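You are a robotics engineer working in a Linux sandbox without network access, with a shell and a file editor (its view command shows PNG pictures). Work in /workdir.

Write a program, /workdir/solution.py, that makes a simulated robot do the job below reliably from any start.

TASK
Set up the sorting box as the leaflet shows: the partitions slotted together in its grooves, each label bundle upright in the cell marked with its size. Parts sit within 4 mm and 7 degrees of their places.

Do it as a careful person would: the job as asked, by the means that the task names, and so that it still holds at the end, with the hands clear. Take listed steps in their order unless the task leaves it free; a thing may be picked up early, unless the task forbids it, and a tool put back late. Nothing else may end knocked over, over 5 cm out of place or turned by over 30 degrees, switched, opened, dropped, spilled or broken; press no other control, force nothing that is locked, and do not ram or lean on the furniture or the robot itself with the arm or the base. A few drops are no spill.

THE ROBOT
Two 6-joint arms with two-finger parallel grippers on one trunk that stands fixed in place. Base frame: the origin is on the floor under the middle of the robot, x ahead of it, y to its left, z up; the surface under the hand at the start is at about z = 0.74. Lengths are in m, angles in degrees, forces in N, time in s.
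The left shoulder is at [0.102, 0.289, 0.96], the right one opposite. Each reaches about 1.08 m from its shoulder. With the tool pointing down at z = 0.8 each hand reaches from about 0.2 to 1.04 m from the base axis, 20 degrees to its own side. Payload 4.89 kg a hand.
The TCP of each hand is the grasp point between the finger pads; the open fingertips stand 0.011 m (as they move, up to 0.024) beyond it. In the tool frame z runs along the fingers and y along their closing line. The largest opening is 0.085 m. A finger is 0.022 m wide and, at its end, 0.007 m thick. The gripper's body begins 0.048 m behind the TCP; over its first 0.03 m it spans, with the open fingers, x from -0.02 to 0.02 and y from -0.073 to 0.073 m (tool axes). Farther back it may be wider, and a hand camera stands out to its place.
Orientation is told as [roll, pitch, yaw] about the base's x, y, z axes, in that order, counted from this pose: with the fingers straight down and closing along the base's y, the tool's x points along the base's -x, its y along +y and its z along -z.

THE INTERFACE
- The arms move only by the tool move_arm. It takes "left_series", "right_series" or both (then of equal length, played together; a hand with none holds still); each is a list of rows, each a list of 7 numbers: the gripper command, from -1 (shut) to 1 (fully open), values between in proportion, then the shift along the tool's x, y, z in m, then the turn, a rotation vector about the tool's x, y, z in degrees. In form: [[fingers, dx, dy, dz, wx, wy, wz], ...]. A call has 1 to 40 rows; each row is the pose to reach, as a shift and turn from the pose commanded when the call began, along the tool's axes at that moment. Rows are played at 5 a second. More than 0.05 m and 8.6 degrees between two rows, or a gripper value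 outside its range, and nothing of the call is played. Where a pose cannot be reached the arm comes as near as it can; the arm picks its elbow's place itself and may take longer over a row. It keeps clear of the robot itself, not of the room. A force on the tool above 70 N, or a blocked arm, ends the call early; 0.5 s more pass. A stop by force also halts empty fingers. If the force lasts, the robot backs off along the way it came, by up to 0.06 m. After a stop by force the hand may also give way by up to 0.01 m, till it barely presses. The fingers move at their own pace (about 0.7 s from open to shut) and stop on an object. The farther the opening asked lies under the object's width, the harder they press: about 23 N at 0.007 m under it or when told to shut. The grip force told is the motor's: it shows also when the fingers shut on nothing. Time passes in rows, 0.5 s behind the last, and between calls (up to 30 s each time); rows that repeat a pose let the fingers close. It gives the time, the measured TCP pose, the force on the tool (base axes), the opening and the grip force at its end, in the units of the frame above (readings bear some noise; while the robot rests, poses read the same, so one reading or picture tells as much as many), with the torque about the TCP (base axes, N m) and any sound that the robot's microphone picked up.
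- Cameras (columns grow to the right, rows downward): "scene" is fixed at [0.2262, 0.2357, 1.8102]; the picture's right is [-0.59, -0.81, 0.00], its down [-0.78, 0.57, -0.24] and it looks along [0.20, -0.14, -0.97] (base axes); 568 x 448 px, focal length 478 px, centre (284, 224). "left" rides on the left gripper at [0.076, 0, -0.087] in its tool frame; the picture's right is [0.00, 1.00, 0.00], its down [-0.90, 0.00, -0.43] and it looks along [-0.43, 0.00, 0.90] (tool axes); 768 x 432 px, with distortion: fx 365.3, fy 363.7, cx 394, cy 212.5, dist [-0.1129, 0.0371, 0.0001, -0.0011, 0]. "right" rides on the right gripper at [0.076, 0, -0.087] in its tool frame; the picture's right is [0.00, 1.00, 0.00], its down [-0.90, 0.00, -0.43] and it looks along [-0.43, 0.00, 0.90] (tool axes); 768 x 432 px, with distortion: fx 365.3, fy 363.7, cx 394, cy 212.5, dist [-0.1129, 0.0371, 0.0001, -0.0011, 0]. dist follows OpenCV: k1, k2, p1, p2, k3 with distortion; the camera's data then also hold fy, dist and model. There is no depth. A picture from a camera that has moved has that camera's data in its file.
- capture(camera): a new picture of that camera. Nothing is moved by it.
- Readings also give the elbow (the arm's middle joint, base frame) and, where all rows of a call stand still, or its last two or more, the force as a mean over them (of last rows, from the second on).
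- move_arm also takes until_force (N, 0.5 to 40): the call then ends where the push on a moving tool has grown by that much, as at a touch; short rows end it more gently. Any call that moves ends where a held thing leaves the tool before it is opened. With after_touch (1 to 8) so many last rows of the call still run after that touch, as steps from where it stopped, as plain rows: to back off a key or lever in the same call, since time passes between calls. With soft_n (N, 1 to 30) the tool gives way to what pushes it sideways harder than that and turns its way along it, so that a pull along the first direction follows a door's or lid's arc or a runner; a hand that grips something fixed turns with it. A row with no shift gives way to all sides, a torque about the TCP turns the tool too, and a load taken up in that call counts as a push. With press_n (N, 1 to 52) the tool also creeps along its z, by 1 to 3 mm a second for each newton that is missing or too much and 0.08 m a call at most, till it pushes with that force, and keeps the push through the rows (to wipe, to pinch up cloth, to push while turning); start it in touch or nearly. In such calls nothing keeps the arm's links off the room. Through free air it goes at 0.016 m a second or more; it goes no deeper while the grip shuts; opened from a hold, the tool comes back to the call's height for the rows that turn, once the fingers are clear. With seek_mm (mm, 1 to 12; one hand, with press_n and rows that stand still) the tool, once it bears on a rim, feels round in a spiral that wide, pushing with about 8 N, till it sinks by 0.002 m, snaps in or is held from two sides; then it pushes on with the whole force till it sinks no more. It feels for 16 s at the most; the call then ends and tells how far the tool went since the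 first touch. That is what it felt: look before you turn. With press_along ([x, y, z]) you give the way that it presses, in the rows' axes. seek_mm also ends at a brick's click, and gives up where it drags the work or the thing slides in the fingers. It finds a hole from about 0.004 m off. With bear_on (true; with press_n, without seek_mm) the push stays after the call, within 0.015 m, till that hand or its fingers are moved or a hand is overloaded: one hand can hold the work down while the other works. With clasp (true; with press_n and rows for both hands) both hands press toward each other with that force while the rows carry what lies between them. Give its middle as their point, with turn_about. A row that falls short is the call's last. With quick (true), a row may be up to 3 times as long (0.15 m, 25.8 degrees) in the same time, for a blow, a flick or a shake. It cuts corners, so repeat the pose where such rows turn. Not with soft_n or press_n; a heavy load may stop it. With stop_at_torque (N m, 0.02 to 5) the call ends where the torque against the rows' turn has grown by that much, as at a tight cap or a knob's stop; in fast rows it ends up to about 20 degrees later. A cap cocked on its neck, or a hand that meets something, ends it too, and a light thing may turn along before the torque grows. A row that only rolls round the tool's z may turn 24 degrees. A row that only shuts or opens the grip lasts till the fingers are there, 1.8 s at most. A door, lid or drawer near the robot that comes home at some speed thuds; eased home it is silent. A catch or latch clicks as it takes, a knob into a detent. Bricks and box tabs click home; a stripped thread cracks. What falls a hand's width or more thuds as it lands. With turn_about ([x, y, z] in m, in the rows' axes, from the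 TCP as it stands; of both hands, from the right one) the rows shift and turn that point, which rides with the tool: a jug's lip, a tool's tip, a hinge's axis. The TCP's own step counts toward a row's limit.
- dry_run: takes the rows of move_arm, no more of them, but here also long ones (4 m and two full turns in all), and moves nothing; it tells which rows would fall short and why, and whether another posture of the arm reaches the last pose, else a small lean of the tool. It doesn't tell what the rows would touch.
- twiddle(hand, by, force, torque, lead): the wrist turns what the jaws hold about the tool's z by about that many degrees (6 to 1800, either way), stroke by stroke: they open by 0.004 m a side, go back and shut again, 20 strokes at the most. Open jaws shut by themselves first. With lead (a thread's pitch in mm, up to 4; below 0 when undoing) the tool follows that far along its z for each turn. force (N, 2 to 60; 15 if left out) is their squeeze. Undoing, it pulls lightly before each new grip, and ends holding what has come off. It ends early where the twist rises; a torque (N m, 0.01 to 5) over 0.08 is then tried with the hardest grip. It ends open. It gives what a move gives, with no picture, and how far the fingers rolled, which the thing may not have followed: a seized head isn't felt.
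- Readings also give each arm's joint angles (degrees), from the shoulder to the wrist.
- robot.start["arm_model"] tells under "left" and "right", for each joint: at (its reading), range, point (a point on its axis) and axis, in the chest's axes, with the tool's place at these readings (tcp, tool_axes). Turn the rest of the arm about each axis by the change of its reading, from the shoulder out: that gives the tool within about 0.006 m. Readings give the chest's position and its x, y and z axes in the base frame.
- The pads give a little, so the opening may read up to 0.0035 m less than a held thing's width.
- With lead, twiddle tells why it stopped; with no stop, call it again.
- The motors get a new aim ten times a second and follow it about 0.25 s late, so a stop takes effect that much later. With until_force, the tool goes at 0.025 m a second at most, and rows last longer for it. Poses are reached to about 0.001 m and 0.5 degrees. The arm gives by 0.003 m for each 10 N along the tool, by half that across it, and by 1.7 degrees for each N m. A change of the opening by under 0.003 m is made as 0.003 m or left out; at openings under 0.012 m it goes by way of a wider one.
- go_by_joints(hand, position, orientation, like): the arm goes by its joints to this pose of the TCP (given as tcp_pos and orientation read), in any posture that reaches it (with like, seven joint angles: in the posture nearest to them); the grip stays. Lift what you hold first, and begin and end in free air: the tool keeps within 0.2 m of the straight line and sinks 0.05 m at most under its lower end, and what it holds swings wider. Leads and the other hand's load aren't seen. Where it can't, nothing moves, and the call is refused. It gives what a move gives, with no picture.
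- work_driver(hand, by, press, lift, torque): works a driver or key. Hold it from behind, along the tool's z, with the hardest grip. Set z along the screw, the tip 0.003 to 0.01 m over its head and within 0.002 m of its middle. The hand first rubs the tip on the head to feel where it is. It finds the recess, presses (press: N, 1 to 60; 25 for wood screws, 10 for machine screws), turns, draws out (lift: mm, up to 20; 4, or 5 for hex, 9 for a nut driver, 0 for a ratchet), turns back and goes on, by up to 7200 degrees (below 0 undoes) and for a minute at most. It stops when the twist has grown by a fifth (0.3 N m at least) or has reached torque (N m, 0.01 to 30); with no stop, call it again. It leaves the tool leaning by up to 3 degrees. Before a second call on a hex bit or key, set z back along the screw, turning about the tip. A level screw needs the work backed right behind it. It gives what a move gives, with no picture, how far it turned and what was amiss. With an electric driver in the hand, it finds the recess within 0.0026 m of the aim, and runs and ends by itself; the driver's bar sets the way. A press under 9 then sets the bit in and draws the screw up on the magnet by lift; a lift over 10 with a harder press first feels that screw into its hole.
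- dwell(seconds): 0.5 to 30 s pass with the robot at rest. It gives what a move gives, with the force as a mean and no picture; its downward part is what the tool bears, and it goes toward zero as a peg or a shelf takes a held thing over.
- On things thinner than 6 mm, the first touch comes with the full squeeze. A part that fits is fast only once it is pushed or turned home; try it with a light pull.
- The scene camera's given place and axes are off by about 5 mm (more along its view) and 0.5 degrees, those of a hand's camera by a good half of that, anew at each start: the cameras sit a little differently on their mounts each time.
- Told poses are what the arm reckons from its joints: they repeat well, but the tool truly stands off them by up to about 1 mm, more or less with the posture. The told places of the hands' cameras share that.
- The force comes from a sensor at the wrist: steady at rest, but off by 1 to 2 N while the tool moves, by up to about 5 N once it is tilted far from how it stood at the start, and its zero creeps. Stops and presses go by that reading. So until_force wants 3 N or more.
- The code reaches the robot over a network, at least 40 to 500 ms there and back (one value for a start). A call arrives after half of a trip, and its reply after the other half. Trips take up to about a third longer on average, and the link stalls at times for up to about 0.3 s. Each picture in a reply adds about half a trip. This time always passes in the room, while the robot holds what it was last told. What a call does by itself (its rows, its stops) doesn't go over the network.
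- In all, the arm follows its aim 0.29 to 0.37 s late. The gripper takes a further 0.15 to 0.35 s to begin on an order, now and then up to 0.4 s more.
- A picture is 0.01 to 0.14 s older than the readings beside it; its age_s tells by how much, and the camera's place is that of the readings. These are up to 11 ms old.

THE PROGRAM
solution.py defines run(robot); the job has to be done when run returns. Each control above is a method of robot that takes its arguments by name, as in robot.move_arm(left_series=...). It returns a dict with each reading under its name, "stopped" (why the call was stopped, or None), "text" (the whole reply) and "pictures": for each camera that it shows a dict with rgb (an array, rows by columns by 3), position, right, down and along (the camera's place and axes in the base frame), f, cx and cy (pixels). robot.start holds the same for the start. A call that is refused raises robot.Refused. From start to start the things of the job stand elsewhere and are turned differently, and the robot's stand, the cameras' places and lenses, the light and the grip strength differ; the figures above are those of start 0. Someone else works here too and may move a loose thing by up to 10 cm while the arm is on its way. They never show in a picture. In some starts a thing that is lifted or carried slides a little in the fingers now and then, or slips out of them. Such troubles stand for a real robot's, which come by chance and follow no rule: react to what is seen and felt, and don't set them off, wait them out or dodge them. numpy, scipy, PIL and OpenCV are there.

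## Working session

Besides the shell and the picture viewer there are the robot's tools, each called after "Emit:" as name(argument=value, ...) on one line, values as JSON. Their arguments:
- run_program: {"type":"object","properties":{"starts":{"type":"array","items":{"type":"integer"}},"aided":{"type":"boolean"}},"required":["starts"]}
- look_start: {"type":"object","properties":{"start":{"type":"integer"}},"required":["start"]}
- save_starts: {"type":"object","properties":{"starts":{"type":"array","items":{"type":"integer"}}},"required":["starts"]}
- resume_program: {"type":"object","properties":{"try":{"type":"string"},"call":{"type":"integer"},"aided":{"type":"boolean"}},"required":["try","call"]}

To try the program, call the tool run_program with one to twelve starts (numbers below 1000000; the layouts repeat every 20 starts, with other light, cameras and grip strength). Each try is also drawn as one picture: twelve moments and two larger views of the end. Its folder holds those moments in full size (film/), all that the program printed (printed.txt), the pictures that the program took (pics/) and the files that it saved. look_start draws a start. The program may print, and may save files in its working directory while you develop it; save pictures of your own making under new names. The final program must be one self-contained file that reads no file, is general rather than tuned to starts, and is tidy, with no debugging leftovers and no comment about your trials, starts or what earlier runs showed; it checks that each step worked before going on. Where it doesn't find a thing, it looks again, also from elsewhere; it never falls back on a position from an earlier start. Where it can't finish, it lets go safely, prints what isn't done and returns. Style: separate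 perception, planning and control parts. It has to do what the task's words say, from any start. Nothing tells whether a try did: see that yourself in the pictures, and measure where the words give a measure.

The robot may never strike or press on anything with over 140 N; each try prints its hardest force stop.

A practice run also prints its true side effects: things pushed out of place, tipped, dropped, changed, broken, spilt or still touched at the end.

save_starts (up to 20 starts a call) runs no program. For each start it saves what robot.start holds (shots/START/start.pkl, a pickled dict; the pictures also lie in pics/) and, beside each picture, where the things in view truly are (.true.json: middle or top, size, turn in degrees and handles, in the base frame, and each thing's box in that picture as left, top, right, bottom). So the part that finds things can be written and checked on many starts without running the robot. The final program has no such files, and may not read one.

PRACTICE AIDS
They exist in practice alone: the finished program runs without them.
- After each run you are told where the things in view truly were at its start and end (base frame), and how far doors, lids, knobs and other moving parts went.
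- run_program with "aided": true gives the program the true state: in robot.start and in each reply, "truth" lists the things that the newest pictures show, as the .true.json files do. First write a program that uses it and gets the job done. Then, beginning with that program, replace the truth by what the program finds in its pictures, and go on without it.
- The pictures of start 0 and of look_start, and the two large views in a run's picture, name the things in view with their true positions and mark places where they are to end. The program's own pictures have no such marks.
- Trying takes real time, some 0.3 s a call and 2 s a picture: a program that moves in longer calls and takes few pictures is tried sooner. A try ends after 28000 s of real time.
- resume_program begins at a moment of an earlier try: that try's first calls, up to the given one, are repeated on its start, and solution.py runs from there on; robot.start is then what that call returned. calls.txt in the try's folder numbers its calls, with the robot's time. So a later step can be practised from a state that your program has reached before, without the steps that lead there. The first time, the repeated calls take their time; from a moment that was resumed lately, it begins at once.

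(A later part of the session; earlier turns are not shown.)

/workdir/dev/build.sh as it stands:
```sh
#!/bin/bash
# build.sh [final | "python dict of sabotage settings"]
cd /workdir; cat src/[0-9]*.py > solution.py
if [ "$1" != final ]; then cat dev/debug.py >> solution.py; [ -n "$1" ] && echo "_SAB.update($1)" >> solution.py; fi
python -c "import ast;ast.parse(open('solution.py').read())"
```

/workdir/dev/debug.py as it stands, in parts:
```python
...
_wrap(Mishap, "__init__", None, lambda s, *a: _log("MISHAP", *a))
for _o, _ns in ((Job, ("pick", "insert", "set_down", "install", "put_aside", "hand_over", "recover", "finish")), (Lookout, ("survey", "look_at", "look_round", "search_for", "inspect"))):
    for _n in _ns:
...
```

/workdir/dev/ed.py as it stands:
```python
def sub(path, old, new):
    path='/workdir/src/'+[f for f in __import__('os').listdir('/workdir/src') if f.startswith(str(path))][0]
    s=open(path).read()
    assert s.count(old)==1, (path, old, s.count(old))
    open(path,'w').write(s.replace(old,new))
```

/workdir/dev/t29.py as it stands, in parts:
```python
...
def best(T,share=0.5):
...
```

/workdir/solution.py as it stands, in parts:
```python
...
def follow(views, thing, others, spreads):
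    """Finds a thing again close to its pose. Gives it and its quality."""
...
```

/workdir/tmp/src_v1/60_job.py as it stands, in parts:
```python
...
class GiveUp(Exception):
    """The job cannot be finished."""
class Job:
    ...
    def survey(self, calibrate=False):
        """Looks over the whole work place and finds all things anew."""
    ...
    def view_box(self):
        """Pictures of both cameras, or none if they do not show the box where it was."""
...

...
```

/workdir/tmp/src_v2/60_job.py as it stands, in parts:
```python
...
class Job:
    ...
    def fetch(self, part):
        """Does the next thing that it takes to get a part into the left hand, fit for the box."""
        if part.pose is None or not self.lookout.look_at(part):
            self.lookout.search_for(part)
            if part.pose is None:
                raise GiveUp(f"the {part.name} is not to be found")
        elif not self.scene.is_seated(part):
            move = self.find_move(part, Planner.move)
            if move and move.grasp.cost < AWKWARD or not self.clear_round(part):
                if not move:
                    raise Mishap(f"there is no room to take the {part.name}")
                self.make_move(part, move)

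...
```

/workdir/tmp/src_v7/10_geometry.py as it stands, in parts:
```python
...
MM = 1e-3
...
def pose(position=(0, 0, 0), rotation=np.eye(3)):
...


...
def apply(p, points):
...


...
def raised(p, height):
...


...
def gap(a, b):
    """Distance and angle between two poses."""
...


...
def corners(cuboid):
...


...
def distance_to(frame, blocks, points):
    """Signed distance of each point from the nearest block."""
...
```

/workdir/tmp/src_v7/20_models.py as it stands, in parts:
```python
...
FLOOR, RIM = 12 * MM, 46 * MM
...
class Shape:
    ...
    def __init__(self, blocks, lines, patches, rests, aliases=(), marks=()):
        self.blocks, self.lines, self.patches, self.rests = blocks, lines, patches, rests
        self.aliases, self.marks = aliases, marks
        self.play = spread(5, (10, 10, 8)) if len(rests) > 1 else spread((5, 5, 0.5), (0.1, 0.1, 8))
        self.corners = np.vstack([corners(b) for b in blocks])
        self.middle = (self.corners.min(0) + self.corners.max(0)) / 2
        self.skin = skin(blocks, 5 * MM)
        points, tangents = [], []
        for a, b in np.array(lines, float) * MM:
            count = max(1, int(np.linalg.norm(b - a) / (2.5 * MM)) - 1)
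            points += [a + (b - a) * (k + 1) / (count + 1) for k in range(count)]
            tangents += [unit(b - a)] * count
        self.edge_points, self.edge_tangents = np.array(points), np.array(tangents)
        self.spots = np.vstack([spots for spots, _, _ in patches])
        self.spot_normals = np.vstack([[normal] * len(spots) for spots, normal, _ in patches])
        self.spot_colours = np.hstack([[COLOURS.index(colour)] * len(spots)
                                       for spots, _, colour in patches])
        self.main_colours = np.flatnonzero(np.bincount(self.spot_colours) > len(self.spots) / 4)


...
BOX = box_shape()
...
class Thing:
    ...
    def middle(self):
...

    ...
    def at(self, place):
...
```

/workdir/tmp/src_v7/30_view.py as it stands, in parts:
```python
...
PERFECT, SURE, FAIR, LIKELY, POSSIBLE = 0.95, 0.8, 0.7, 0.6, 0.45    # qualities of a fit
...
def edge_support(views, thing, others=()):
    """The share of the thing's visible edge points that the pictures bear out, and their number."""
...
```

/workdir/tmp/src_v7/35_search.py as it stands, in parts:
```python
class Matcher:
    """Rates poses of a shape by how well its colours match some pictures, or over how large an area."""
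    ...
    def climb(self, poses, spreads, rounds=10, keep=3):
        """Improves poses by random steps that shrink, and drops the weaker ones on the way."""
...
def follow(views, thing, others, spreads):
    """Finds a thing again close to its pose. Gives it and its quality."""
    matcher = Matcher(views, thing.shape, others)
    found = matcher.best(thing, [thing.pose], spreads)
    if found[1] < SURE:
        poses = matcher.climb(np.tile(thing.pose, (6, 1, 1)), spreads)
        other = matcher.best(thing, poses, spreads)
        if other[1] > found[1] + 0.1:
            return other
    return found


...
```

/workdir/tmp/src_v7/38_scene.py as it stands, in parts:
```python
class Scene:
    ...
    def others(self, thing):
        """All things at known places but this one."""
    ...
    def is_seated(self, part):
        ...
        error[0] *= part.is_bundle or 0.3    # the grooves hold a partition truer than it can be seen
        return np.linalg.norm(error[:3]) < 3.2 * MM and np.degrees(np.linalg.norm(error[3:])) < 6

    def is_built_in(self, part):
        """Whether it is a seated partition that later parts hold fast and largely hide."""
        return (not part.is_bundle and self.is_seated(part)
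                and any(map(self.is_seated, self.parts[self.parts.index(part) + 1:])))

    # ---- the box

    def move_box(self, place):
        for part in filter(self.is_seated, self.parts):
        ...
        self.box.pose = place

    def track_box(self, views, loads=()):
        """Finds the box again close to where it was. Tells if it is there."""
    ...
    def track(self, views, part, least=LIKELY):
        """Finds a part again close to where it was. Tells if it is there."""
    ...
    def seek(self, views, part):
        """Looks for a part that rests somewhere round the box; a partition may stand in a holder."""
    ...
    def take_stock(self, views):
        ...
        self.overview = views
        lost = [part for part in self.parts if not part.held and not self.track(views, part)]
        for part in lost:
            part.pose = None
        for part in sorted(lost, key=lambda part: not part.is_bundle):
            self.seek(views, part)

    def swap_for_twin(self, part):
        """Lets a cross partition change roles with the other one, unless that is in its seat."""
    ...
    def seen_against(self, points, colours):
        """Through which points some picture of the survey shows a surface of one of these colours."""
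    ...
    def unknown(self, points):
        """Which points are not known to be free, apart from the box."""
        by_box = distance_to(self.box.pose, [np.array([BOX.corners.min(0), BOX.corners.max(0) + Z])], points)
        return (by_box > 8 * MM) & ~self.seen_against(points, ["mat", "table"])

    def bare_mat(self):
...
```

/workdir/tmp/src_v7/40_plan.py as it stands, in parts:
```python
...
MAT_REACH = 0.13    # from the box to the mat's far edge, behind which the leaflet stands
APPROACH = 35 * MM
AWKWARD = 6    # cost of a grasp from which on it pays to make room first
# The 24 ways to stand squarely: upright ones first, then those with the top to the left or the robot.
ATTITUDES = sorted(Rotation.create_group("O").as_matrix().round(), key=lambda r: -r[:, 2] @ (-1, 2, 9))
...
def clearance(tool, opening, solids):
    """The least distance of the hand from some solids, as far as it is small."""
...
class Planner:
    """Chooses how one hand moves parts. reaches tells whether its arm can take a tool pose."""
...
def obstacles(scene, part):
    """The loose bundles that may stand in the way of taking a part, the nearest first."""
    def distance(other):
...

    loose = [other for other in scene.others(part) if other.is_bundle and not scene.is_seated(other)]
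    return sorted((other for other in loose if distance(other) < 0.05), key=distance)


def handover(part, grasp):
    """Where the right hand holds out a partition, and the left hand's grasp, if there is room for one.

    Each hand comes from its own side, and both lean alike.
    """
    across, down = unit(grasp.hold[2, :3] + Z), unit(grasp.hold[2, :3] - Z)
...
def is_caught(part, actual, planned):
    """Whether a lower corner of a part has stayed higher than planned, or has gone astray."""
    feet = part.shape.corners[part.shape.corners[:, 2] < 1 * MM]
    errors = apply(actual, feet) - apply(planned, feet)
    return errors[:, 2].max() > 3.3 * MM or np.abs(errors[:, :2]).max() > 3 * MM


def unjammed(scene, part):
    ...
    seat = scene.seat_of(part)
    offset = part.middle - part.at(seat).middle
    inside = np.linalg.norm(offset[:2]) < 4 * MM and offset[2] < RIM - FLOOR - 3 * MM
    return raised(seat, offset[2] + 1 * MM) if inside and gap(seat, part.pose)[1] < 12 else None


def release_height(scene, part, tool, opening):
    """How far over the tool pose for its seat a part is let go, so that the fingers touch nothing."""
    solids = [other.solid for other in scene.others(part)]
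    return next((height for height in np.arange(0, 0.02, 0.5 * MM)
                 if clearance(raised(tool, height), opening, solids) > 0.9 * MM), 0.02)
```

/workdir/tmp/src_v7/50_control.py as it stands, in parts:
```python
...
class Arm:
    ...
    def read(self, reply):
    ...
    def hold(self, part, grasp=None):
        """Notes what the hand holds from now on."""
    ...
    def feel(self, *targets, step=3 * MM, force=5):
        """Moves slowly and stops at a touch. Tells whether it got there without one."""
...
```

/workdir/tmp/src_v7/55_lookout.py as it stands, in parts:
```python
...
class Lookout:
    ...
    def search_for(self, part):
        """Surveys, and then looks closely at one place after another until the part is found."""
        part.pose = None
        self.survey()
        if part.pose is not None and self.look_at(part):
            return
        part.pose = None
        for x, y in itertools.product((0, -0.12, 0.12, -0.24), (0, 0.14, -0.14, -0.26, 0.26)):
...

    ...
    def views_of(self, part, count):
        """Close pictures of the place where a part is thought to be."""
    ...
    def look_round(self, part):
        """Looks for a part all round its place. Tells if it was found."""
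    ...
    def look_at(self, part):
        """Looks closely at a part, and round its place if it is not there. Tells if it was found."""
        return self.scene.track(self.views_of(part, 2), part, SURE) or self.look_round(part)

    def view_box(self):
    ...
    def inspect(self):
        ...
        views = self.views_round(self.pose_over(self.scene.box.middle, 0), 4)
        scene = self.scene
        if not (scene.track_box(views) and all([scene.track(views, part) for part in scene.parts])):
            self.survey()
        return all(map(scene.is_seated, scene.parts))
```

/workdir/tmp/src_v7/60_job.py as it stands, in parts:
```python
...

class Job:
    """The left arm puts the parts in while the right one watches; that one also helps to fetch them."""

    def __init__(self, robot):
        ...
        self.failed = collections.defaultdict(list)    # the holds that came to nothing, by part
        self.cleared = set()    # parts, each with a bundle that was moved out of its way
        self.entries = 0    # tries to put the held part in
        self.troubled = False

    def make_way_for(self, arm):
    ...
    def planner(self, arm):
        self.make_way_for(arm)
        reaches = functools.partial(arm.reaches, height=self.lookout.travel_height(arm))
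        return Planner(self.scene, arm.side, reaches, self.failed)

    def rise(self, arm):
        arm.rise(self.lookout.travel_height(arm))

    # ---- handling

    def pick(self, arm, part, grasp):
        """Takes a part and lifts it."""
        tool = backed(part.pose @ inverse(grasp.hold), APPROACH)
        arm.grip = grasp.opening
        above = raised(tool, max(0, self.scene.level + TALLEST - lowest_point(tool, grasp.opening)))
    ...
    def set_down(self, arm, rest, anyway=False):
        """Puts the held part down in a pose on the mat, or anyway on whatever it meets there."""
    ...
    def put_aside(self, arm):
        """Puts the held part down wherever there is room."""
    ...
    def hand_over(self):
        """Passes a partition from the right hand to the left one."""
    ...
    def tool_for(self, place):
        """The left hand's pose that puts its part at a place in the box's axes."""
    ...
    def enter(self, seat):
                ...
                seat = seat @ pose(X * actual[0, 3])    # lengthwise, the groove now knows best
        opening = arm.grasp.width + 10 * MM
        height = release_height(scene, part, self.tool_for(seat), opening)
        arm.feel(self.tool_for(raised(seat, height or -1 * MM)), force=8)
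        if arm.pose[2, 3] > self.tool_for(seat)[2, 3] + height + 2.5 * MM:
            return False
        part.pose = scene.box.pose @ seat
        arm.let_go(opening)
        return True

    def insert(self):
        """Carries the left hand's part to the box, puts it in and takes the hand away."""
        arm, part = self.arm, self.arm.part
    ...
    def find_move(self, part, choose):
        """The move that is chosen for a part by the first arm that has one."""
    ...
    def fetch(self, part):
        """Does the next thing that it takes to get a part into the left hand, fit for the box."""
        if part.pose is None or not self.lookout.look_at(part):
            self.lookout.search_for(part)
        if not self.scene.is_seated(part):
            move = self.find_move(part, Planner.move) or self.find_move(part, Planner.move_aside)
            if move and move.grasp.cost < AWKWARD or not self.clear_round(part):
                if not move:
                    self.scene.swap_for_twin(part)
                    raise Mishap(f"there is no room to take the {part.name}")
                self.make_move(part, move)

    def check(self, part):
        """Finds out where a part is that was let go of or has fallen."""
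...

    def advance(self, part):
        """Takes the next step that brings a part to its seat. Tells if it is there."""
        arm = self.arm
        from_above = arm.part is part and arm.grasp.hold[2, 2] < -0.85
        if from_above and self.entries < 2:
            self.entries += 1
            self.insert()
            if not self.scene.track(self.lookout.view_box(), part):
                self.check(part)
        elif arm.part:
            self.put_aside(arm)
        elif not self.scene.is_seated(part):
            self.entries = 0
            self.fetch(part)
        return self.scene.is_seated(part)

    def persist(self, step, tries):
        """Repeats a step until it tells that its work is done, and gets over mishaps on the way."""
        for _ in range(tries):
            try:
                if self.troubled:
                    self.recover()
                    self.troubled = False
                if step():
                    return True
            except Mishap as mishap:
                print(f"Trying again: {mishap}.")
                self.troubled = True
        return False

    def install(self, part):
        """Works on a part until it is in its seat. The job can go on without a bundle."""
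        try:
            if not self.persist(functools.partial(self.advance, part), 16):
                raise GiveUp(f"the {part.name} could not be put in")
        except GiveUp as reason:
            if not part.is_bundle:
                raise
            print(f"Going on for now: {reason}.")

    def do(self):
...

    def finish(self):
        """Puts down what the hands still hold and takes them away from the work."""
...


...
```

View /workdir/tmp/a.png

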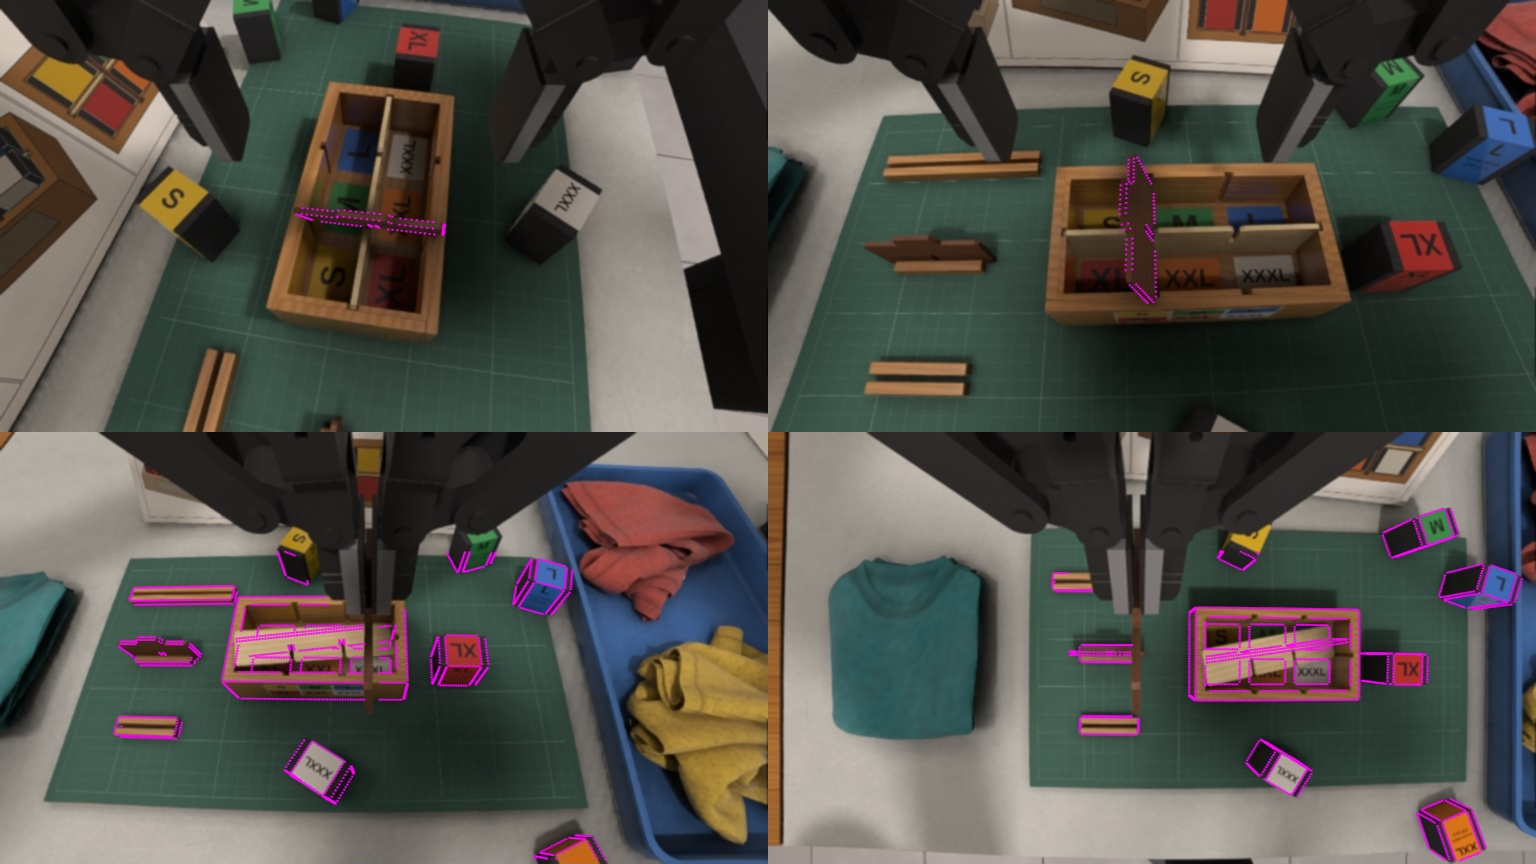

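```bash
cd /workdir && python - <<'EOF'
exec(open('/workdir/dev/ed.py').read())
# shapes
sub(20,"""        self.middle = (self.corners.min(0) + self.corners.max(0)) / 2
""","""        self.feet = self.corners[self.corners[:, 2] < 1 * MM]
        self.middle = (self.corners.min(0) + self.corners.max(0)) / 2
""")
# follow
sub(35,"""    matcher = Matcher(views, thing.shape, others)
    found = matcher.best(thing, [thing.pose], spreads)
    if found[1] < SURE:
        poses = matcher.climb(np.tile(thing.pose, (6, 1, 1)), spreads)
        other = matcher.best(thing, poses, spreads)
        if other[1] > found[1] + 0.1:
            return other
    return found
""","""    matcher = Matcher(views, thing.shape, others)
    found, quality = matcher.best(thing, [thing.pose], spreads)
    if quality < SURE:
        other = matcher.best(thing, matcher.climb(np.tile(thing.pose, (6, 1, 1)), spreads), spreads)
        found, quality = other if other[1] > quality + 0.1 else (found, quality)
    if 0.4 < quality < FAIR and edge_support(views, found, others)[0] > 0.76:
        quality = FAIR    # glare and shadow spoil the colours, but leave the edges
    return found, quality
""")
# scene
sub(38,"""    # ---- the box

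""","""    def off_box(self, points):
        \"\"\"How far points are from the box and the room above it; below 0 inside.\"\"\"
        return distance_to(self.box.pose, [np.array([BOX.corners.min(0), BOX.corners.max(0) + Z])], points)

    def is_astray(self, part):
        \"\"\"Whether a part lies in or on the box, but not in its seat.\"\"\"
        return self.off_box(part.middle) < 0 and not self.is_seated(part)

    # ---- the box

""")
sub(38,"""        by_box = distance_to(self.box.pose, [np.array([BOX.corners.min(0), BOX.corners.max(0) + Z])], points)
        return (by_box > 8 * MM) & ~self.seen_against(points, ["mat", "table"])
""","""        return (self.off_box(points) > 8 * MM) & ~self.seen_against(points, ["mat", "table"])
""")
sub(38,"""        lost = [part for part in self.parts if not part.held and not self.track(views, part)]
        for part in lost:
            part.pose = None
        for part in sorted(lost, key=lambda part: not part.is_bundle):
            self.seek(views, part)
""","""        for part in reversed(self.parts):
            if not part.held and not self.track(views, part):
                part.pose = None
        for part in sorted(self.parts, key=lambda part: not part.is_bundle):
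            if part.pose is None:
                self.seek(views, part)
""")
# plan
sub(40,"""    feet = part.shape.corners[part.shape.corners[:, 2] < 1 * MM]
    errors = apply(actual, feet) - apply(planned, feet)
""","""    errors = apply(actual, part.shape.feet) - apply(planned, part.shape.feet)
""")
sub(40,"""    offset = part.middle - part.at(seat).middle
    inside = np.linalg.norm(offset[:2]) < 4 * MM and offset[2] < RIM - FLOOR - 3 * MM
    return raised(seat, offset[2] + 1 * MM) if inside and gap(seat, part.pose)[1] < 12 else None
""","""    errors = apply(part.pose, part.shape.feet) - apply(seat, part.shape.feet)
    inside = np.linalg.norm(errors[:, :2].mean(0)) < 8 * MM and errors[:, 2].min() < RIM - FLOOR - 2 * MM
    return raised(seat, errors[:, 2].max()) if inside and gap(seat, part.pose)[1] < 30 else None
""")
sub(40,"""def release_height(scene, part, tool, opening):
    \"\"\"How far over the tool pose for its seat a part is let go, so that the fingers touch nothing.\"\"\"
    solids = [other.solid for other in scene.others(part)]
    return next((height for height in np.arange(0, 0.02, 0.5 * MM)
                 if clearance(raised(tool, height), opening, solids) > 0.9 * MM), 0.02)
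""","""def release_height(scene, part, tool, openings):
    \"\"\"How far over the tool pose for its seat a part is let go, so that the fingers touch nothing.\"\"\"
    solids = [other.solid for other in scene.others(part)]
    return next((height for height in np.arange(0, HIGHEST_RELEASE, 0.5 * MM)
                 if all(clearance(raised(tool, height), opening, solids) > 0.9 * MM for opening in openings)),
                HIGHEST_RELEASE)
""")
sub(40,"""APPROACH = 35 * MM
""","""APPROACH = 35 * MM
HIGHEST_RELEASE = 18 * MM    # over its seat: from there the cell or the grooves guide a part down
""")
sub(40,"""    loose = [other for other in scene.others(part) if other.is_bundle and not scene.is_seated(other)]
    return sorted((other for other in loose if distance(other) < 0.05), key=distance)
""","""    loose = [other for other in scene.others(part) if other.is_bundle and not scene.is_seated(other)]
    return sorted((other for other in loose if distance(other) < 0.05), key=distance)


def strays(scene, part):
    \"\"\"The other parts that lie astray in the box, the topmost first.\"\"\"
    astray = [other for other in scene.others(part) if other in scene.parts and scene.is_astray(other)]
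    return sorted(astray, key=lambda other: -other.middle[2])
""")
# lookout
sub(55,"""        \"\"\"Surveys, and then looks closely at one place after another until the part is found.\"\"\"
        part.pose = None
        self.survey()
        if part.pose is not None and self.look_at(part):
            return
""","""        \"\"\"Surveys, and then looks closely at one place after another. Tells if the part was found.\"\"\"
        part.pose = None
        self.survey()
        if self.look_at(part):
            return True
""")
sub(55,"""                return
        raise GiveUp(f"the {part.name} is not to be found")
""","""                return True
        print(f"The {part.name} is not to be found.")
        return False
""")
sub(55,"""        return self.scene.track(self.views_of(part, 2), part, SURE) or self.look_round(part)
""","""        return part.pose is not None and (self.scene.track(self.views_of(part, 2), part, PERFECT)
                                          or self.look_round(part))
""")
sub(55,"""        scene = self.scene
        if not (scene.track_box(views) and all([scene.track(views, part) for part in scene.parts])):
""","""        scene = self.scene
        if not (scene.track_box(views) and all(scene.track(views, part) for part in scene.parts)):
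""")
# job
sub(60,"""class Job:
""","""STEPS = 16    # that one part may take


class Job:
""")
sub(60,"""        self.cleared = set()    # parts, each with a bundle that was moved out of its way
        self.entries = 0    # tries to put the held part in
        self.troubled = False
""","""        self.cleared = set()    # parts, each with another one that was moved out of its way
        self.steps = collections.Counter()    # taken so far, by part
        self.entries = 0    # tries to put the held part in
""")
sub(60,"""        opening = arm.grasp.width + 10 * MM
        height = release_height(scene, part, self.tool_for(seat), opening)
        arm.feel(self.tool_for(raised(seat, height or -1 * MM)), force=8)
        if arm.pose[2, 3] > self.tool_for(seat)[2, 3] + height + 2.5 * MM:
            return False
        part.pose = scene.box.pose @ seat
""","""        opening, home = arm.grasp.width + 10 * MM, self.tool_for(seat)
        height = release_height(scene, part, home, (arm.grasp.width, opening))
        arm.feel(raised(home, height or -1 * MM), force=8)
        rest = arm.pose[2, 3] - home[2, 3]
        if rest > height + 2.5 * MM:
            if not part.is_bundle or rest > HIGHEST_RELEASE:
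                return False
            arm.move(raised(arm.aim, 2 * MM))    # the fingers have met something
        part.pose = scene.box.pose @ seat
""")
sub(60,"""        self.make_way_for(arm)
        self.pick(arm, part, move.grasp)
        if move.rest is not None:
            self.set_down(arm, move.rest)
        elif arm is self.helper:
            self.hand_over()

    def clear_round(self, part):
        \"\"\"Moves a bundle away that stands close to a part. Tells if there was one to move.\"\"\"
        for other in obstacles(self.scene, part):
            if (part, other) not in self.cleared and self.lookout.look_at(other):
                move = self.find_move(other, Planner.move_aside)
""","""        from_box = self.scene.is_astray(part)
        self.make_way_for(arm)
        self.pick(arm, part, move.grasp)
        if move.rest is not None:
            self.set_down(arm, move.rest)
        elif arm is self.helper:
            self.hand_over()
        if from_box:    # it may have pulled others out of their seats
            self.lookout.survey()

    def clear_away(self, part, others):
        \"\"\"Moves one of some other parts out of a part's way. Tells if there was one to move.\"\"\"
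        for other in others:
            if (part, other) not in self.cleared and self.lookout.look_at(other):
                move = not self.scene.is_seated(other) and self.find_move(other, Planner.move_aside)
""")
sub(60,"""        if part.pose is None or not self.lookout.look_at(part):
            self.lookout.search_for(part)
        if not self.scene.is_seated(part):
            move = self.find_move(part, Planner.move) or self.find_move(part, Planner.move_aside)
            if move and move.grasp.cost < AWKWARD or not self.clear_round(part):
                if not move:
                    self.scene.swap_for_twin(part)
""","""        scene = self.scene
        if not (self.lookout.look_at(part) or self.lookout.search_for(part)):
            self.steps[part] = STEPS
        elif not (scene.is_seated(part) or self.clear_away(part, strays(scene, part))):
            move = self.find_move(part, Planner.move) or self.find_move(part, Planner.move_aside)
            if move and move.grasp.cost < AWKWARD or not self.clear_away(part, obstacles(scene, part)):
                if not move:
                    scene.swap_for_twin(part)
""")
s=open('src/60_job.py').read()
a=s.index("    def advance(self, part):"); b=s.index("    def finish(self):")
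s=s[:a]+'''    def advance(self, part):
        """Takes the next step that brings a part to its seat."""
        arm = self.arm
        from_above = arm.part is part and arm.grasp.hold[2, 2] < -0.85
        if from_above and self.entries < 2:
            self.entries += 1
            self.insert()
            if not self.scene.track(self.lookout.view_box(), part):
                self.check(part)
        elif arm.part:
            self.put_aside(arm)
        else:
            self.entries = 0
            self.fetch(part)

    def attempt(self, step):
        """Takes a step and gives what it tells, or None after getting over a mishap in it."""
        for action in (step, *[self.recover] * 6):
            try:
                return action()
            except Mishap as mishap:
                print(f"Trying again: {mishap}.")
        raise GiveUp("one mishap follows another")

    def due(self):
        """The first part of the leaflet that is not in its seat; a stubborn bundle is left for later."""
        for part in itertools.filterfalse(self.scene.is_seated, self.scene.parts):
            if self.steps[part] < STEPS:
                return part
            if not part.is_bundle:
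                raise GiveUp(f"the {part.name} could not be put in")
        return None

    def do(self):
        if not any(self.attempt(self.lookout.get_ready) for _ in range(3)):
            raise GiveUp("the box is not seen well enough")
        for _ in range(3):
            self.steps.clear()
            for part in iter(self.due, None):
                self.steps[part] += 1
                self.attempt(functools.partial(self.advance, part))
            if self.attempt(self.lookout.inspect):
                return
        raise GiveUp("not all parts are in their seats")

'''+s[b:]
open('src/60_job.py','w').write(s)
d=open('dev/debug.py').read()
d=d.replace('"set_down", "install", "put_aside"','"set_down", "fetch", "put_aside"')
open('dev/debug.py','w').write(d)
EOF
dev/build.sh; python dev/unused.py; awk 'length>110{print FILENAME": "FNR}' src/*.py
```

```text
['_', '__init__', 'run']
```

```bash
cd /workdir && dev/build.sh "dict(partition=0.7,bundle=0.25,entry=0.3,share=(0.05,0.95),box=0.3,seed=3)" && tail -1 solution.py
```

```text
_SAB.update(dict(partition=0.7,bundle=0.25,entry=0.3,share=(0.05,0.95),box=0.3,seed=3))
```

Emit:
run_program(starts=[100,103,104,201,206,212,215,217])

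```text
start 100: the program ran to its end; ended at 1251 s after 519 calls; force stops 0; side effects: none; picture: runs/023_start100/film.png
truly, at the start (base frame, m): long partition middle [0.505, 0.218, 0.766], turned -90.0 degrees; cross partition middle [0.43, 0.218, 0.77], turned -90.0 degrees; cross partition middle [0.355, 0.218, 0.77], turned -90.0 degrees; label bundle middle [0.554, 0.111, 0.773], turned -98.0 degrees; label bundle middle [0.53, 0.01, 0.773], turned -154.0 degrees; label bundle middle [0.534, -0.173, 0.773], turned -54.0 degrees; label bundle middle [0.322, 0.141, 0.773], turned 175.0 degrees; label bundle middle [0.273, -0.003, 0.77], turned -35.0 degrees; label bundle middle [0.319, -0.153, 0.773], turned 45.0 degrees; folded teal t-shirt middle [0.435, 0.436, 0.77], turned -89.0 degrees; folded teal t-shirt middle [0.441, 0.441, 0.75], turned -91.0 degrees; red t-shirt middle [0.585, -0.328, 0.767], its own corners (two of the hem, then the upper outer ends) [[0.674, -0.308, 0.746], [0.604, -0.249, 0.759], [0.53, -0.24, 0.755], [0.62, -0.429, 0.745]], the middle of its top edge [0.478, -0.295, 0.758], 24% lying open; sorting box leaflet middle [0.733, 0.048, 0.873], turned -100.0 degrees; shirt tray middle [0.47, -0.335, 0.76], turned -90.0 degrees; sorting box middle [0.43, 0.055, 0.772], turned -90.0 degrees; sorting board middle [0.425, 0.06, 0.749], turned -90.0 degrees
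truly, at the end (base frame, m): long partition middle [0.431, 0.055, 0.778], turned -91.0 degrees; cross partition middle [0.431, 0.031, 0.782], turned -1.0 degrees; cross partition middle [0.431, 0.079, 0.782], turned 179.0 degrees; label bundle middle [0.45, 0.102, 0.785], turned -91.0 degrees; label bundle middle [0.448, 0.054, 0.785], turned -91.0 degrees; label bundle middle [0.448, 0.006, 0.785], turned -91.0 degrees; label bundle middle [0.413, 0.105, 0.785], turned -91.0 degrees; label bundle middle [0.413, 0.055, 0.785], turned -88.0 degrees; label bundle middle [0.412, 0.009, 0.785], turned -91.0 degrees
SABOTAGE long partition carry 0.06
Trying again: the long partition has slipped out of the fingers.
SABOTAGE left cross partition entry 0.35
Trying again: the left cross partition has slipped out of the fingers.
Trying again: the left cross partition has slipped out of the fingers.
SABOTAGE bundle S carry 0.94
Trying again: the bundle S has slipped out of the fingers.
SABOTAGE box belief bundle M [-47.5   6.9   0. ]
Trying again: the box is not where it was.
All parts are in their places.
calls 519 pics 143 cpu 169

start 103: the program ran to its end; ended at 1304 s after 557 calls; force stops 0; side effects: none; picture: runs/023_start103/film.png
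truly, at the start (base frame, m): long partition middle [0.505, 0.068, 0.766], turned -90.0 degrees; cross partition middle [0.43, 0.068, 0.77], turned -90.0 degrees; cross partition middle [0.355, 0.068, 0.77], turned -90.0 degrees; label bundle middle [0.515, -0.047, 0.773], turned 48.0 degrees; label bundle middle [0.247, -0.138, 0.755], turned -126.0 degrees; label bundle middle [0.435, -0.225, 0.773], turned -92.0 degrees; label bundle middle [0.539, -0.179, 0.773], turned 115.0 degrees; label bundle middle [0.458, -0.329, 0.773], turned -176.0 degrees; label bundle middle [0.286, -0.031, 0.773], turned 97.0 degrees; folded teal t-shirt middle [0.435, 0.286, 0.77], turned -89.0 degrees; sorting box middle [0.43, -0.095, 0.772], turned -90.0 degrees; folded teal t-shirt middle [0.441, 0.292, 0.75], turned -91.0 degrees; sorting box leaflet middle [0.742, -0.111, 0.873], turned -96.0 degrees; sorting board middle [0.425, -0.09, 0.749], turned -90.0 degrees; red t-shirt middle [0.586, -0.477, 0.767], its own corners (two of the hem, then the upper outer ends) [[0.675, -0.458, 0.746], [0.604, -0.399, 0.759], [0.53, -0.39, 0.755], [0.621, -0.579, 0.745]], the middle of its top edge [0.478, -0.445, 0.758], 24% lying open; shirt tray middle [0.47, -0.485, 0.76], turned -90.0 degrees
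truly, at the end (base frame, m): long partition middle [0.429, -0.095, 0.778], turned -91.0 degrees; cross partition middle [0.429, -0.07, 0.782], turned -1.0 degrees; cross partition middle [0.429, -0.118, 0.782], turned 0.0 degrees; label bundle middle [0.447, -0.047, 0.785], turned -91.0 degrees; label bundle middle [0.447, -0.095, 0.785], turned -91.0 degrees; label bundle middle [0.447, -0.143, 0.785], turned -91.0 degrees; label bundle middle [0.411, -0.046, 0.785], turned -91.0 degrees; label bundle middle [0.41, -0.093, 0.785], turned -90.0 degrees; label bundle middle [0.411, -0.142, 0.785], turned -90.0 degrees
SABOTAGE left cross partition entry 0.62
Trying again: the left cross partition has slipped out of the fingers.
SABOTAGE right cross partition carry 0.83
Trying again: the right cross partition has slipped out of the fingers.
Trying again: the right cross partition has slipped out of the fingers.
Trying again: the right cross partition has slipped out of the fingers.
SABOTAGE box belief bundle XL [ 7.6 69.6  0. ]
Trying again: the box is not where it was.
All parts are in their places.
calls 557 pics 134 cpu 163

start 104: the program ran to its end; ended at 883 s after 373 calls; force stops 0; side effects: none; picture: runs/023_start104/film.png
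truly, at the start (base frame, m): long partition middle [0.505, 0.168, 0.766], turned -90.0 degrees; cross partition middle [0.43, 0.168, 0.77], turned -90.0 degrees; cross partition middle [0.355, 0.168, 0.77], turned -90.0 degrees; label bundle middle [0.545, 0.032, 0.773], turned 156.0 degrees; label bundle middle [0.558, -0.157, 0.773], turned 108.0 degrees; label bundle middle [0.502, -0.223, 0.773], turned 72.0 degrees; label bundle middle [0.416, -0.124, 0.773], turned 89.0 degrees; label bundle middle [0.234, -0.21, 0.755], turned -69.0 degrees; label bundle middle [0.316, -0.003, 0.773], turned 59.0 degrees; red t-shirt middle [0.585, -0.378, 0.767], its own corners (two of the hem, then the upper outer ends) [[0.674, -0.358, 0.746], [0.604, -0.299, 0.759], [0.53, -0.29, 0.755], [0.62, -0.479, 0.745]], the middle of its top edge [0.478, -0.345, 0.758], 24% lying open; sorting box leaflet middle [0.711, 0.041, 0.873], turned -94.0 degrees; shirt tray middle [0.47, -0.385, 0.76], turned -90.0 degrees; yellow t-shirt middle [0.36, -0.377, 0.766], its own corners (two of the hem, then the upper outer ends) [[0.416, -0.332, 0.76], [0.413, -0.364, 0.745], [0.357, -0.349, 0.745], [0.414, -0.481, 0.745]], the middle of its top edge [0.326, -0.393, 0.748], 23% lying open; folded teal t-shirt middle [0.435, 0.386, 0.77], turned -89.0 degrees; folded teal t-shirt middle [0.441, 0.391, 0.75], turned -91.0 degrees; sorting box middle [0.43, 0.005, 0.772], turned -90.0 degrees
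truly, at the end (base frame, m): long partition middle [0.429, 0.005, 0.778], turned -91.0 degrees; cross partition middle [0.429, -0.019, 0.783], turned -1.0 degrees; cross partition middle [0.429, 0.029, 0.782], turned 0.0 degrees; label bundle middle [0.448, 0.052, 0.785], turned -90.0 degrees; label bundle middle [0.447, 0.004, 0.785], turned -90.0 degrees; label bundle middle [0.447, -0.042, 0.785], turned -91.0 degrees; label bundle middle [0.411, 0.053, 0.785], turned -91.0 degrees; label bundle middle [0.411, 0.004, 0.785], turned -89.0 degrees; label bundle middle [0.41, -0.043, 0.785], turned -90.0 degrees
SABOTAGE long partition carry 0.86
Trying again: the long partition has slipped out of the fingers.
SABOTAGE left cross partition entry 0.87
Trying again: the left cross partition has slipped out of the fingers.
SABOTAGE bundle L entry 0.62
Trying again: the bundle L has slipped out of the fingers.
SABOTAGE box belief bundle XXL [-65.3  25.2   0. ]
Trying again: the box is not where it was.
All parts are in their places.
calls 373 pics 95 cpu 118

start 201: the program ran to its end; ended at 1107 s after 507 calls; force stops 0; side effects: none; picture: runs/023_start201/film.png
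truly, at the start (base frame, m): long partition middle [0.505, 0.118, 0.766], turned -90.0 degrees; cross partition middle [0.43, 0.118, 0.77], turned -90.0 degrees; cross partition middle [0.355, 0.118, 0.77], turned -90.0 degrees; label bundle middle [0.505, -0.178, 0.773], turned -86.0 degrees; label bundle middle [0.554, -0.125, 0.773], turned 75.0 degrees; label bundle middle [0.546, -0.245, 0.773], turned -108.0 degrees; label bundle middle [0.267, -0.034, 0.769], turned 42.0 degrees; label bundle middle [0.286, -0.136, 0.773], turned -135.0 degrees; label bundle middle [0.526, -0.008, 0.773], turned 169.0 degrees; red t-shirt middle [0.585, -0.428, 0.767], its own corners (two of the hem, then the upper outer ends) [[0.674, -0.408, 0.746], [0.604, -0.349, 0.759], [0.53, -0.34, 0.755], [0.62, -0.529, 0.745]], the middle of its top edge [0.478, -0.395, 0.758], 24% lying open; folded teal t-shirt middle [0.435, 0.336, 0.77], turned -89.0 degrees; folded teal t-shirt middle [0.441, 0.341, 0.75], turned -91.0 degrees; shirt tray middle [0.47, -0.435, 0.76], turned -90.0 degrees; sorting box middle [0.43, -0.045, 0.772], turned -90.0 degrees; sorting box leaflet middle [0.737, 0.017, 0.873], turned -98.0 degrees; sorting board middle [0.425, -0.04, 0.749], turned -90.0 degrees
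truly, at the end (base frame, m): long partition middle [0.43, -0.045, 0.778], turned -91.0 degrees; cross partition middle [0.43, -0.021, 0.782], turned 180.0 degrees; cross partition middle [0.43, -0.068, 0.782], turned -1.0 degrees; label bundle middle [0.448, 0.003, 0.785], turned 90.0 degrees; label bundle middle [0.447, -0.043, 0.785], turned -90.0 degrees; label bundle middle [0.447, -0.093, 0.785], turned -91.0 degrees; label bundle middle [0.411, 0.005, 0.785], turned -91.0 degrees; label bundle middle [0.412, -0.045, 0.785], turned -92.0 degrees; label bundle middle [0.41, -0.092, 0.785], turned -88.0 degrees
SABOTAGE long partition carry 0.29
Trying again: the long partition has slipped out of the fingers.
SABOTAGE left cross partition carry 0.6
Trying again: the left cross partition has slipped out of the fingers.
Trying again: the fingers have missed the bundle S.
SABOTAGE bundle M entry 0.27
Trying again: the bundle M has slipped out of the fingers.
SABOTAGE bundle XXXL carry 0.34
Trying again: the bundle XXXL has slipped out of the fingers.
All parts are in their places.
calls 507 pics 135 cpu 169

start 206: the program ran to its end; ended at 1278 s after 563 calls; force stops 0; side effects: none; picture: runs/023_start206/film.png
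truly, at the start (base frame, m): long partition middle [0.555, 0.168, 0.766], turned -90.0 degrees; cross partition middle [0.48, 0.168, 0.77], turned -90.0 degrees; cross partition middle [0.405, 0.168, 0.77], turned -90.0 degrees; label bundle middle [0.321, -0.032, 0.77], turned -48.0 degrees; label bundle middle [0.349, -0.16, 0.773], turned 116.0 degrees; label bundle middle [0.595, -0.018, 0.773], turned 98.0 degrees; label bundle middle [0.465, -0.104, 0.773], turned -175.0 degrees; label bundle middle [0.597, 0.118, 0.773], turned 174.0 degrees; label bundle middle [0.569, -0.175, 0.773], turned -1.0 degrees; red t-shirt middle [0.635, -0.378, 0.767], its own corners (two of the hem, then the upper outer ends) [[0.724, -0.358, 0.746], [0.654, -0.299, 0.759], [0.58, -0.29, 0.755], [0.67, -0.479, 0.745]], the middle of its top edge [0.528, -0.345, 0.758], 24% lying open; folded teal t-shirt middle [0.485, 0.386, 0.77], turned -89.0 degrees; folded teal t-shirt middle [0.491, 0.391, 0.75], turned -91.0 degrees; shirt tray middle [0.52, -0.385, 0.76], turned -90.0 degrees; label feeder middle [0.626, -0.635, 0.777], turned -90.0 degrees; sorting box middle [0.48, 0.005, 0.772], turned -90.0 degrees; yellow t-shirt middle [0.41, -0.377, 0.766], its own corners (two of the hem, then the upper outer ends) [[0.466, -0.332, 0.76], [0.463, -0.364, 0.745], [0.407, -0.349, 0.745], [0.464, -0.481, 0.745]], the middle of its top edge [0.376, -0.393, 0.748], 23% lying open
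truly, at the end (base frame, m): long partition middle [0.478, 0.006, 0.778], turned -89.0 degrees; cross partition middle [0.478, -0.018, 0.782], turned 2.0 degrees; cross partition middle [0.477, 0.03, 0.782], turned 1.0 degrees; label bundle middle [0.494, 0.055, 0.785], turned 91.0 degrees; label bundle middle [0.496, 0.007, 0.785], turned -89.0 degrees; label bundle middle [0.497, -0.041, 0.785], turned -89.0 degrees; label bundle middle [0.458, 0.055, 0.785], turned -89.0 degrees; label bundle middle [0.459, 0.007, 0.785], turned -89.0 degrees; label bundle middle [0.461, -0.043, 0.785], turned -90.0 degrees
Trying again: the left cross partition has slipped out of the fingers.
SABOTAGE left cross partition carry 0.61
Trying again: the left cross partition has slipped out of the fingers.
Trying again: the left cross partition has slipped out of the fingers.
SABOTAGE right cross partition entry 0.66
Trying again: the right cross partition has slipped out of the fingers.
Trying again: the bundle L has slipped out of the fingers.
SABOTAGE box belief bundle XL [12.9 -7.6  0. ]
SABOTAGE bundle XL carry 0.22
Trying again: the bundle XL has slipped out of the fingers.
Trying again: the bundle XL has slipped out of the fingers.
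All parts are in their places.
calls 563 pics 141 cpu 177

start 212: the program ran to its end; ended at 1029 s after 435 calls; force stops 0; side effects: none; picture: runs/023_start212/film.png
truly, at the start (base frame, m): long partition middle [0.555, 0.118, 0.766], turned -90.0 degrees; cross partition middle [0.48, 0.118, 0.77], turned -90.0 degrees; cross partition middle [0.405, 0.118, 0.77], turned -90.0 degrees; label bundle middle [0.387, -0.273, 0.773], turned 118.0 degrees; label bundle middle [0.461, -0.232, 0.773], turned -16.0 degrees; label bundle middle [0.612, -0.081, 0.773], turned -78.0 degrees; label bundle middle [0.344, -0.191, 0.773], turned -177.0 degrees; label bundle middle [0.388, -0.069, 0.773], turned -163.0 degrees; label bundle middle [0.542, -0.234, 0.773], turned -90.0 degrees; sorting box middle [0.48, -0.045, 0.772], turned -90.0 degrees; sorting board middle [0.475, -0.04, 0.749], turned -90.0 degrees; red t-shirt middle [0.636, -0.427, 0.767], its own corners (two of the hem, then the upper outer ends) [[0.725, -0.408, 0.746], [0.654, -0.349, 0.759], [0.58, -0.34, 0.755], [0.671, -0.529, 0.745]], the middle of its top edge [0.528, -0.395, 0.758], 24% lying open; sorting box leaflet middle [0.792, -0.044, 0.873], turned -97.0 degrees; shirt tray middle [0.52, -0.435, 0.76], turned -90.0 degrees; yellow t-shirt middle [0.41, -0.427, 0.766], its own corners (two of the hem, then the upper outer ends) [[0.466, -0.382, 0.76], [0.464, -0.414, 0.745], [0.407, -0.399, 0.745], [0.464, -0.531, 0.745]], the middle of its top edge [0.376, -0.443, 0.748], 23% lying open; folded teal t-shirt middle [0.485, 0.336, 0.77], turned -89.0 degrees
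truly, at the end (base frame, m): long partition middle [0.479, -0.044, 0.778], turned 90.0 degrees; cross partition middle [0.479, -0.068, 0.782], turned 0.0 degrees; cross partition middle [0.479, -0.02, 0.782], turned 0.0 degrees; label bundle middle [0.496, 0.003, 0.785], turned -90.0 degrees; label bundle middle [0.496, -0.044, 0.785], turned -90.0 degrees; label bundle middle [0.496, -0.092, 0.785], turned -90.0 degrees; label bundle middle [0.46, 0.004, 0.785], turned -90.0 degrees; label bundle middle [0.46, -0.044, 0.785], turned -90.0 degrees; label bundle middle [0.46, -0.093, 0.785], turned -90.0 degrees
SABOTAGE long partition carry 0.34
Trying again: the long partition has slipped out of the fingers.
SABOTAGE bundle S entry 0.12
Trying again: the bundle S has slipped out of the fingers.
SABOTAGE bundle M carry 0.07
Trying again: the bundle M has slipped out of the fingers.
SABOTAGE bundle XL carry 0.68
Trying again: the bundle XL has slipped out of the fingers.
All parts are in their places.
calls 435 pics 125 cpu 150

start 215: the program ran to its end; ended at 1351 s after 509 calls; force stops 0; side effects: none; picture: runs/023_start215/film.png
truly, at the start (base frame, m): long partition middle [0.505, 0.168, 0.766], turned -90.0 degrees; cross partition middle [0.43, 0.168, 0.77], turned -90.0 degrees; cross partition middle [0.355, 0.168, 0.77], turned -90.0 degrees; label bundle middle [0.554, 0.151, 0.773], turned -117.0 degrees; label bundle middle [0.554, -0.199, 0.773], turned -72.0 degrees; label bundle middle [0.308, -0.006, 0.773], turned -87.0 degrees; label bundle middle [0.392, 0.126, 0.773], turned -178.0 degrees; label bundle middle [0.52, -0.001, 0.773], turned -115.0 degrees; label bundle middle [0.537, -0.064, 0.773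], turned 95.0 degrees; sorting box middle [0.43, 0.005, 0.772], turned -90.0 degrees; sorting box leaflet middle [0.747, -0.012, 0.873], turned -77.0 degrees; red t-shirt middle [0.585, -0.378, 0.767], its own corners (two of the hem, then the upper outer ends) [[0.674, -0.358, 0.746], [0.604, -0.299, 0.759], [0.53, -0.29, 0.755], [0.62, -0.479, 0.745]], the middle of its top edge [0.478, -0.345, 0.758], 24% lying open; sorting board middle [0.425, 0.01, 0.749], turned -90.0 degrees; shirt tray middle [0.47, -0.385, 0.76], turned -90.0 degrees; yellow t-shirt middle [0.36, -0.377, 0.766], its own corners (two of the hem, then the upper outer ends) [[0.416, -0.332, 0.76], [0.413, -0.364, 0.745], [0.357, -0.349, 0.745], [0.414, -0.481, 0.745]], the middle of its top edge [0.326, -0.393, 0.748], 23% lying open; folded teal t-shirt middle [0.435, 0.386, 0.77], turned -89.0 degrees
truly, at the end (base frame, m): long partition middle [0.431, 0.003, 0.778], turned -91.0 degrees; cross partition middle [0.43, -0.021, 0.782], turned -1.0 degrees; cross partition middle [0.431, 0.027, 0.782], turned 179.0 degrees; label bundle middle [0.45, 0.052, 0.785], turned 91.0 degrees; label bundle middle [0.448, 0.002, 0.785], turned -91.0 degrees; label bundle middle [0.448, -0.046, 0.785], turned -91.0 degrees; label bundle middle [0.413, 0.05, 0.785], turned -91.0 degrees; label bundle middle [0.412, 0.003, 0.785], turned -91.0 degrees; label bundle middle [0.412, -0.044, 0.785], turned -91.0 degrees
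SABOTAGE long partition carry 0.1
Trying again: the long partition has slipped out of the fingers.
SABOTAGE left cross partition carry 0.25
Trying again: the left cross partition has slipped out of the fingers.
SABOTAGE right cross partition entry 0.12
Trying again: the right cross partition has slipped out of the fingers.
SABOTAGE bundle M carry 0.65
Trying again: the bundle M has slipped out of the fingers.
All parts are in their places.
calls 509 pics 135 cpu 167

start 217: the program ran to its end; ended at 943 s after 422 calls; force stops 0; side effects: none; picture: runs/023_start217/film.png
truly, at the start (base frame, m): long partition middle [0.555, 0.168, 0.766], turned -90.0 degrees; cross partition middle [0.48, 0.168, 0.77], turned -90.0 degrees; cross partition middle [0.405, 0.168, 0.77], turned -90.0 degrees; label bundle middle [0.484, -0.204, 0.773], turned -19.0 degrees; label bundle middle [0.424, -0.206, 0.773], turned -110.0 degrees; label bundle middle [0.593, 0.029, 0.773], turned 59.0 degrees; label bundle middle [0.353, 0.069, 0.773], turned 148.0 degrees; label bundle middle [0.298, -0.188, 0.755], turned 117.0 degrees; label bundle middle [0.449, -0.144, 0.773], turned 31.0 degrees; yellow t-shirt middle [0.41, -0.377, 0.766], its own corners (two of the hem, then the upper outer ends) [[0.466, -0.332, 0.76], [0.463, -0.364, 0.745], [0.407, -0.349, 0.745], [0.464, -0.481, 0.745]], the middle of its top edge [0.376, -0.393, 0.748], 23% lying open; shirt tray middle [0.52, -0.385, 0.76], turned -90.0 degrees; red t-shirt middle [0.635, -0.378, 0.767], its own corners (two of the hem, then the upper outer ends) [[0.724, -0.358, 0.746], [0.654, -0.299, 0.759], [0.58, -0.29, 0.755], [0.67, -0.479, 0.745]], the middle of its top edge [0.528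, -0.345, 0.758], 24% lying open; folded teal t-shirt middle [0.485, 0.386, 0.77], turned -89.0 degrees; sorting box middle [0.48, 0.005, 0.772], turned -90.0 degrees; sorting box leaflet middle [0.771, 0.012, 0.873], turned -102.0 degrees; folded teal t-shirt middle [0.491, 0.391, 0.75], turned -91.0 degrees
truly, at the end (base frame, m): long partition middle [0.479, 0.005, 0.778], turned -91.0 degrees; cross partition middle [0.478, -0.019, 0.782], turned -1.0 degrees; cross partition middle [0.479, 0.028, 0.782], turned -1.0 degrees; label bundle middle [0.498, 0.052, 0.785], turned 89.0 degrees; label bundle middle [0.496, 0.004, 0.785], turned -91.0 degrees; label bundle middle [0.496, -0.044, 0.785], turned -92.0 degrees; label bundle middle [0.462, 0.053, 0.785], turned -91.0 degrees; label bundle middle [0.461, 0.005, 0.785], turned -91.0 degrees; label bundle middle [0.46, -0.043, 0.785], turned -94.0 degrees
SABOTAGE left cross partition carry 0.46
Trying again: the left cross partition has slipped out of the fingers.
SABOTAGE box belief bundle L [-13.7  -6.1   0. ]
SABOTAGE bundle XL carry 0.42
Trying again: the bundle XL has slipped out of the fingers.
All parts are in their places.
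calls 422 pics 113 cpu 107
```

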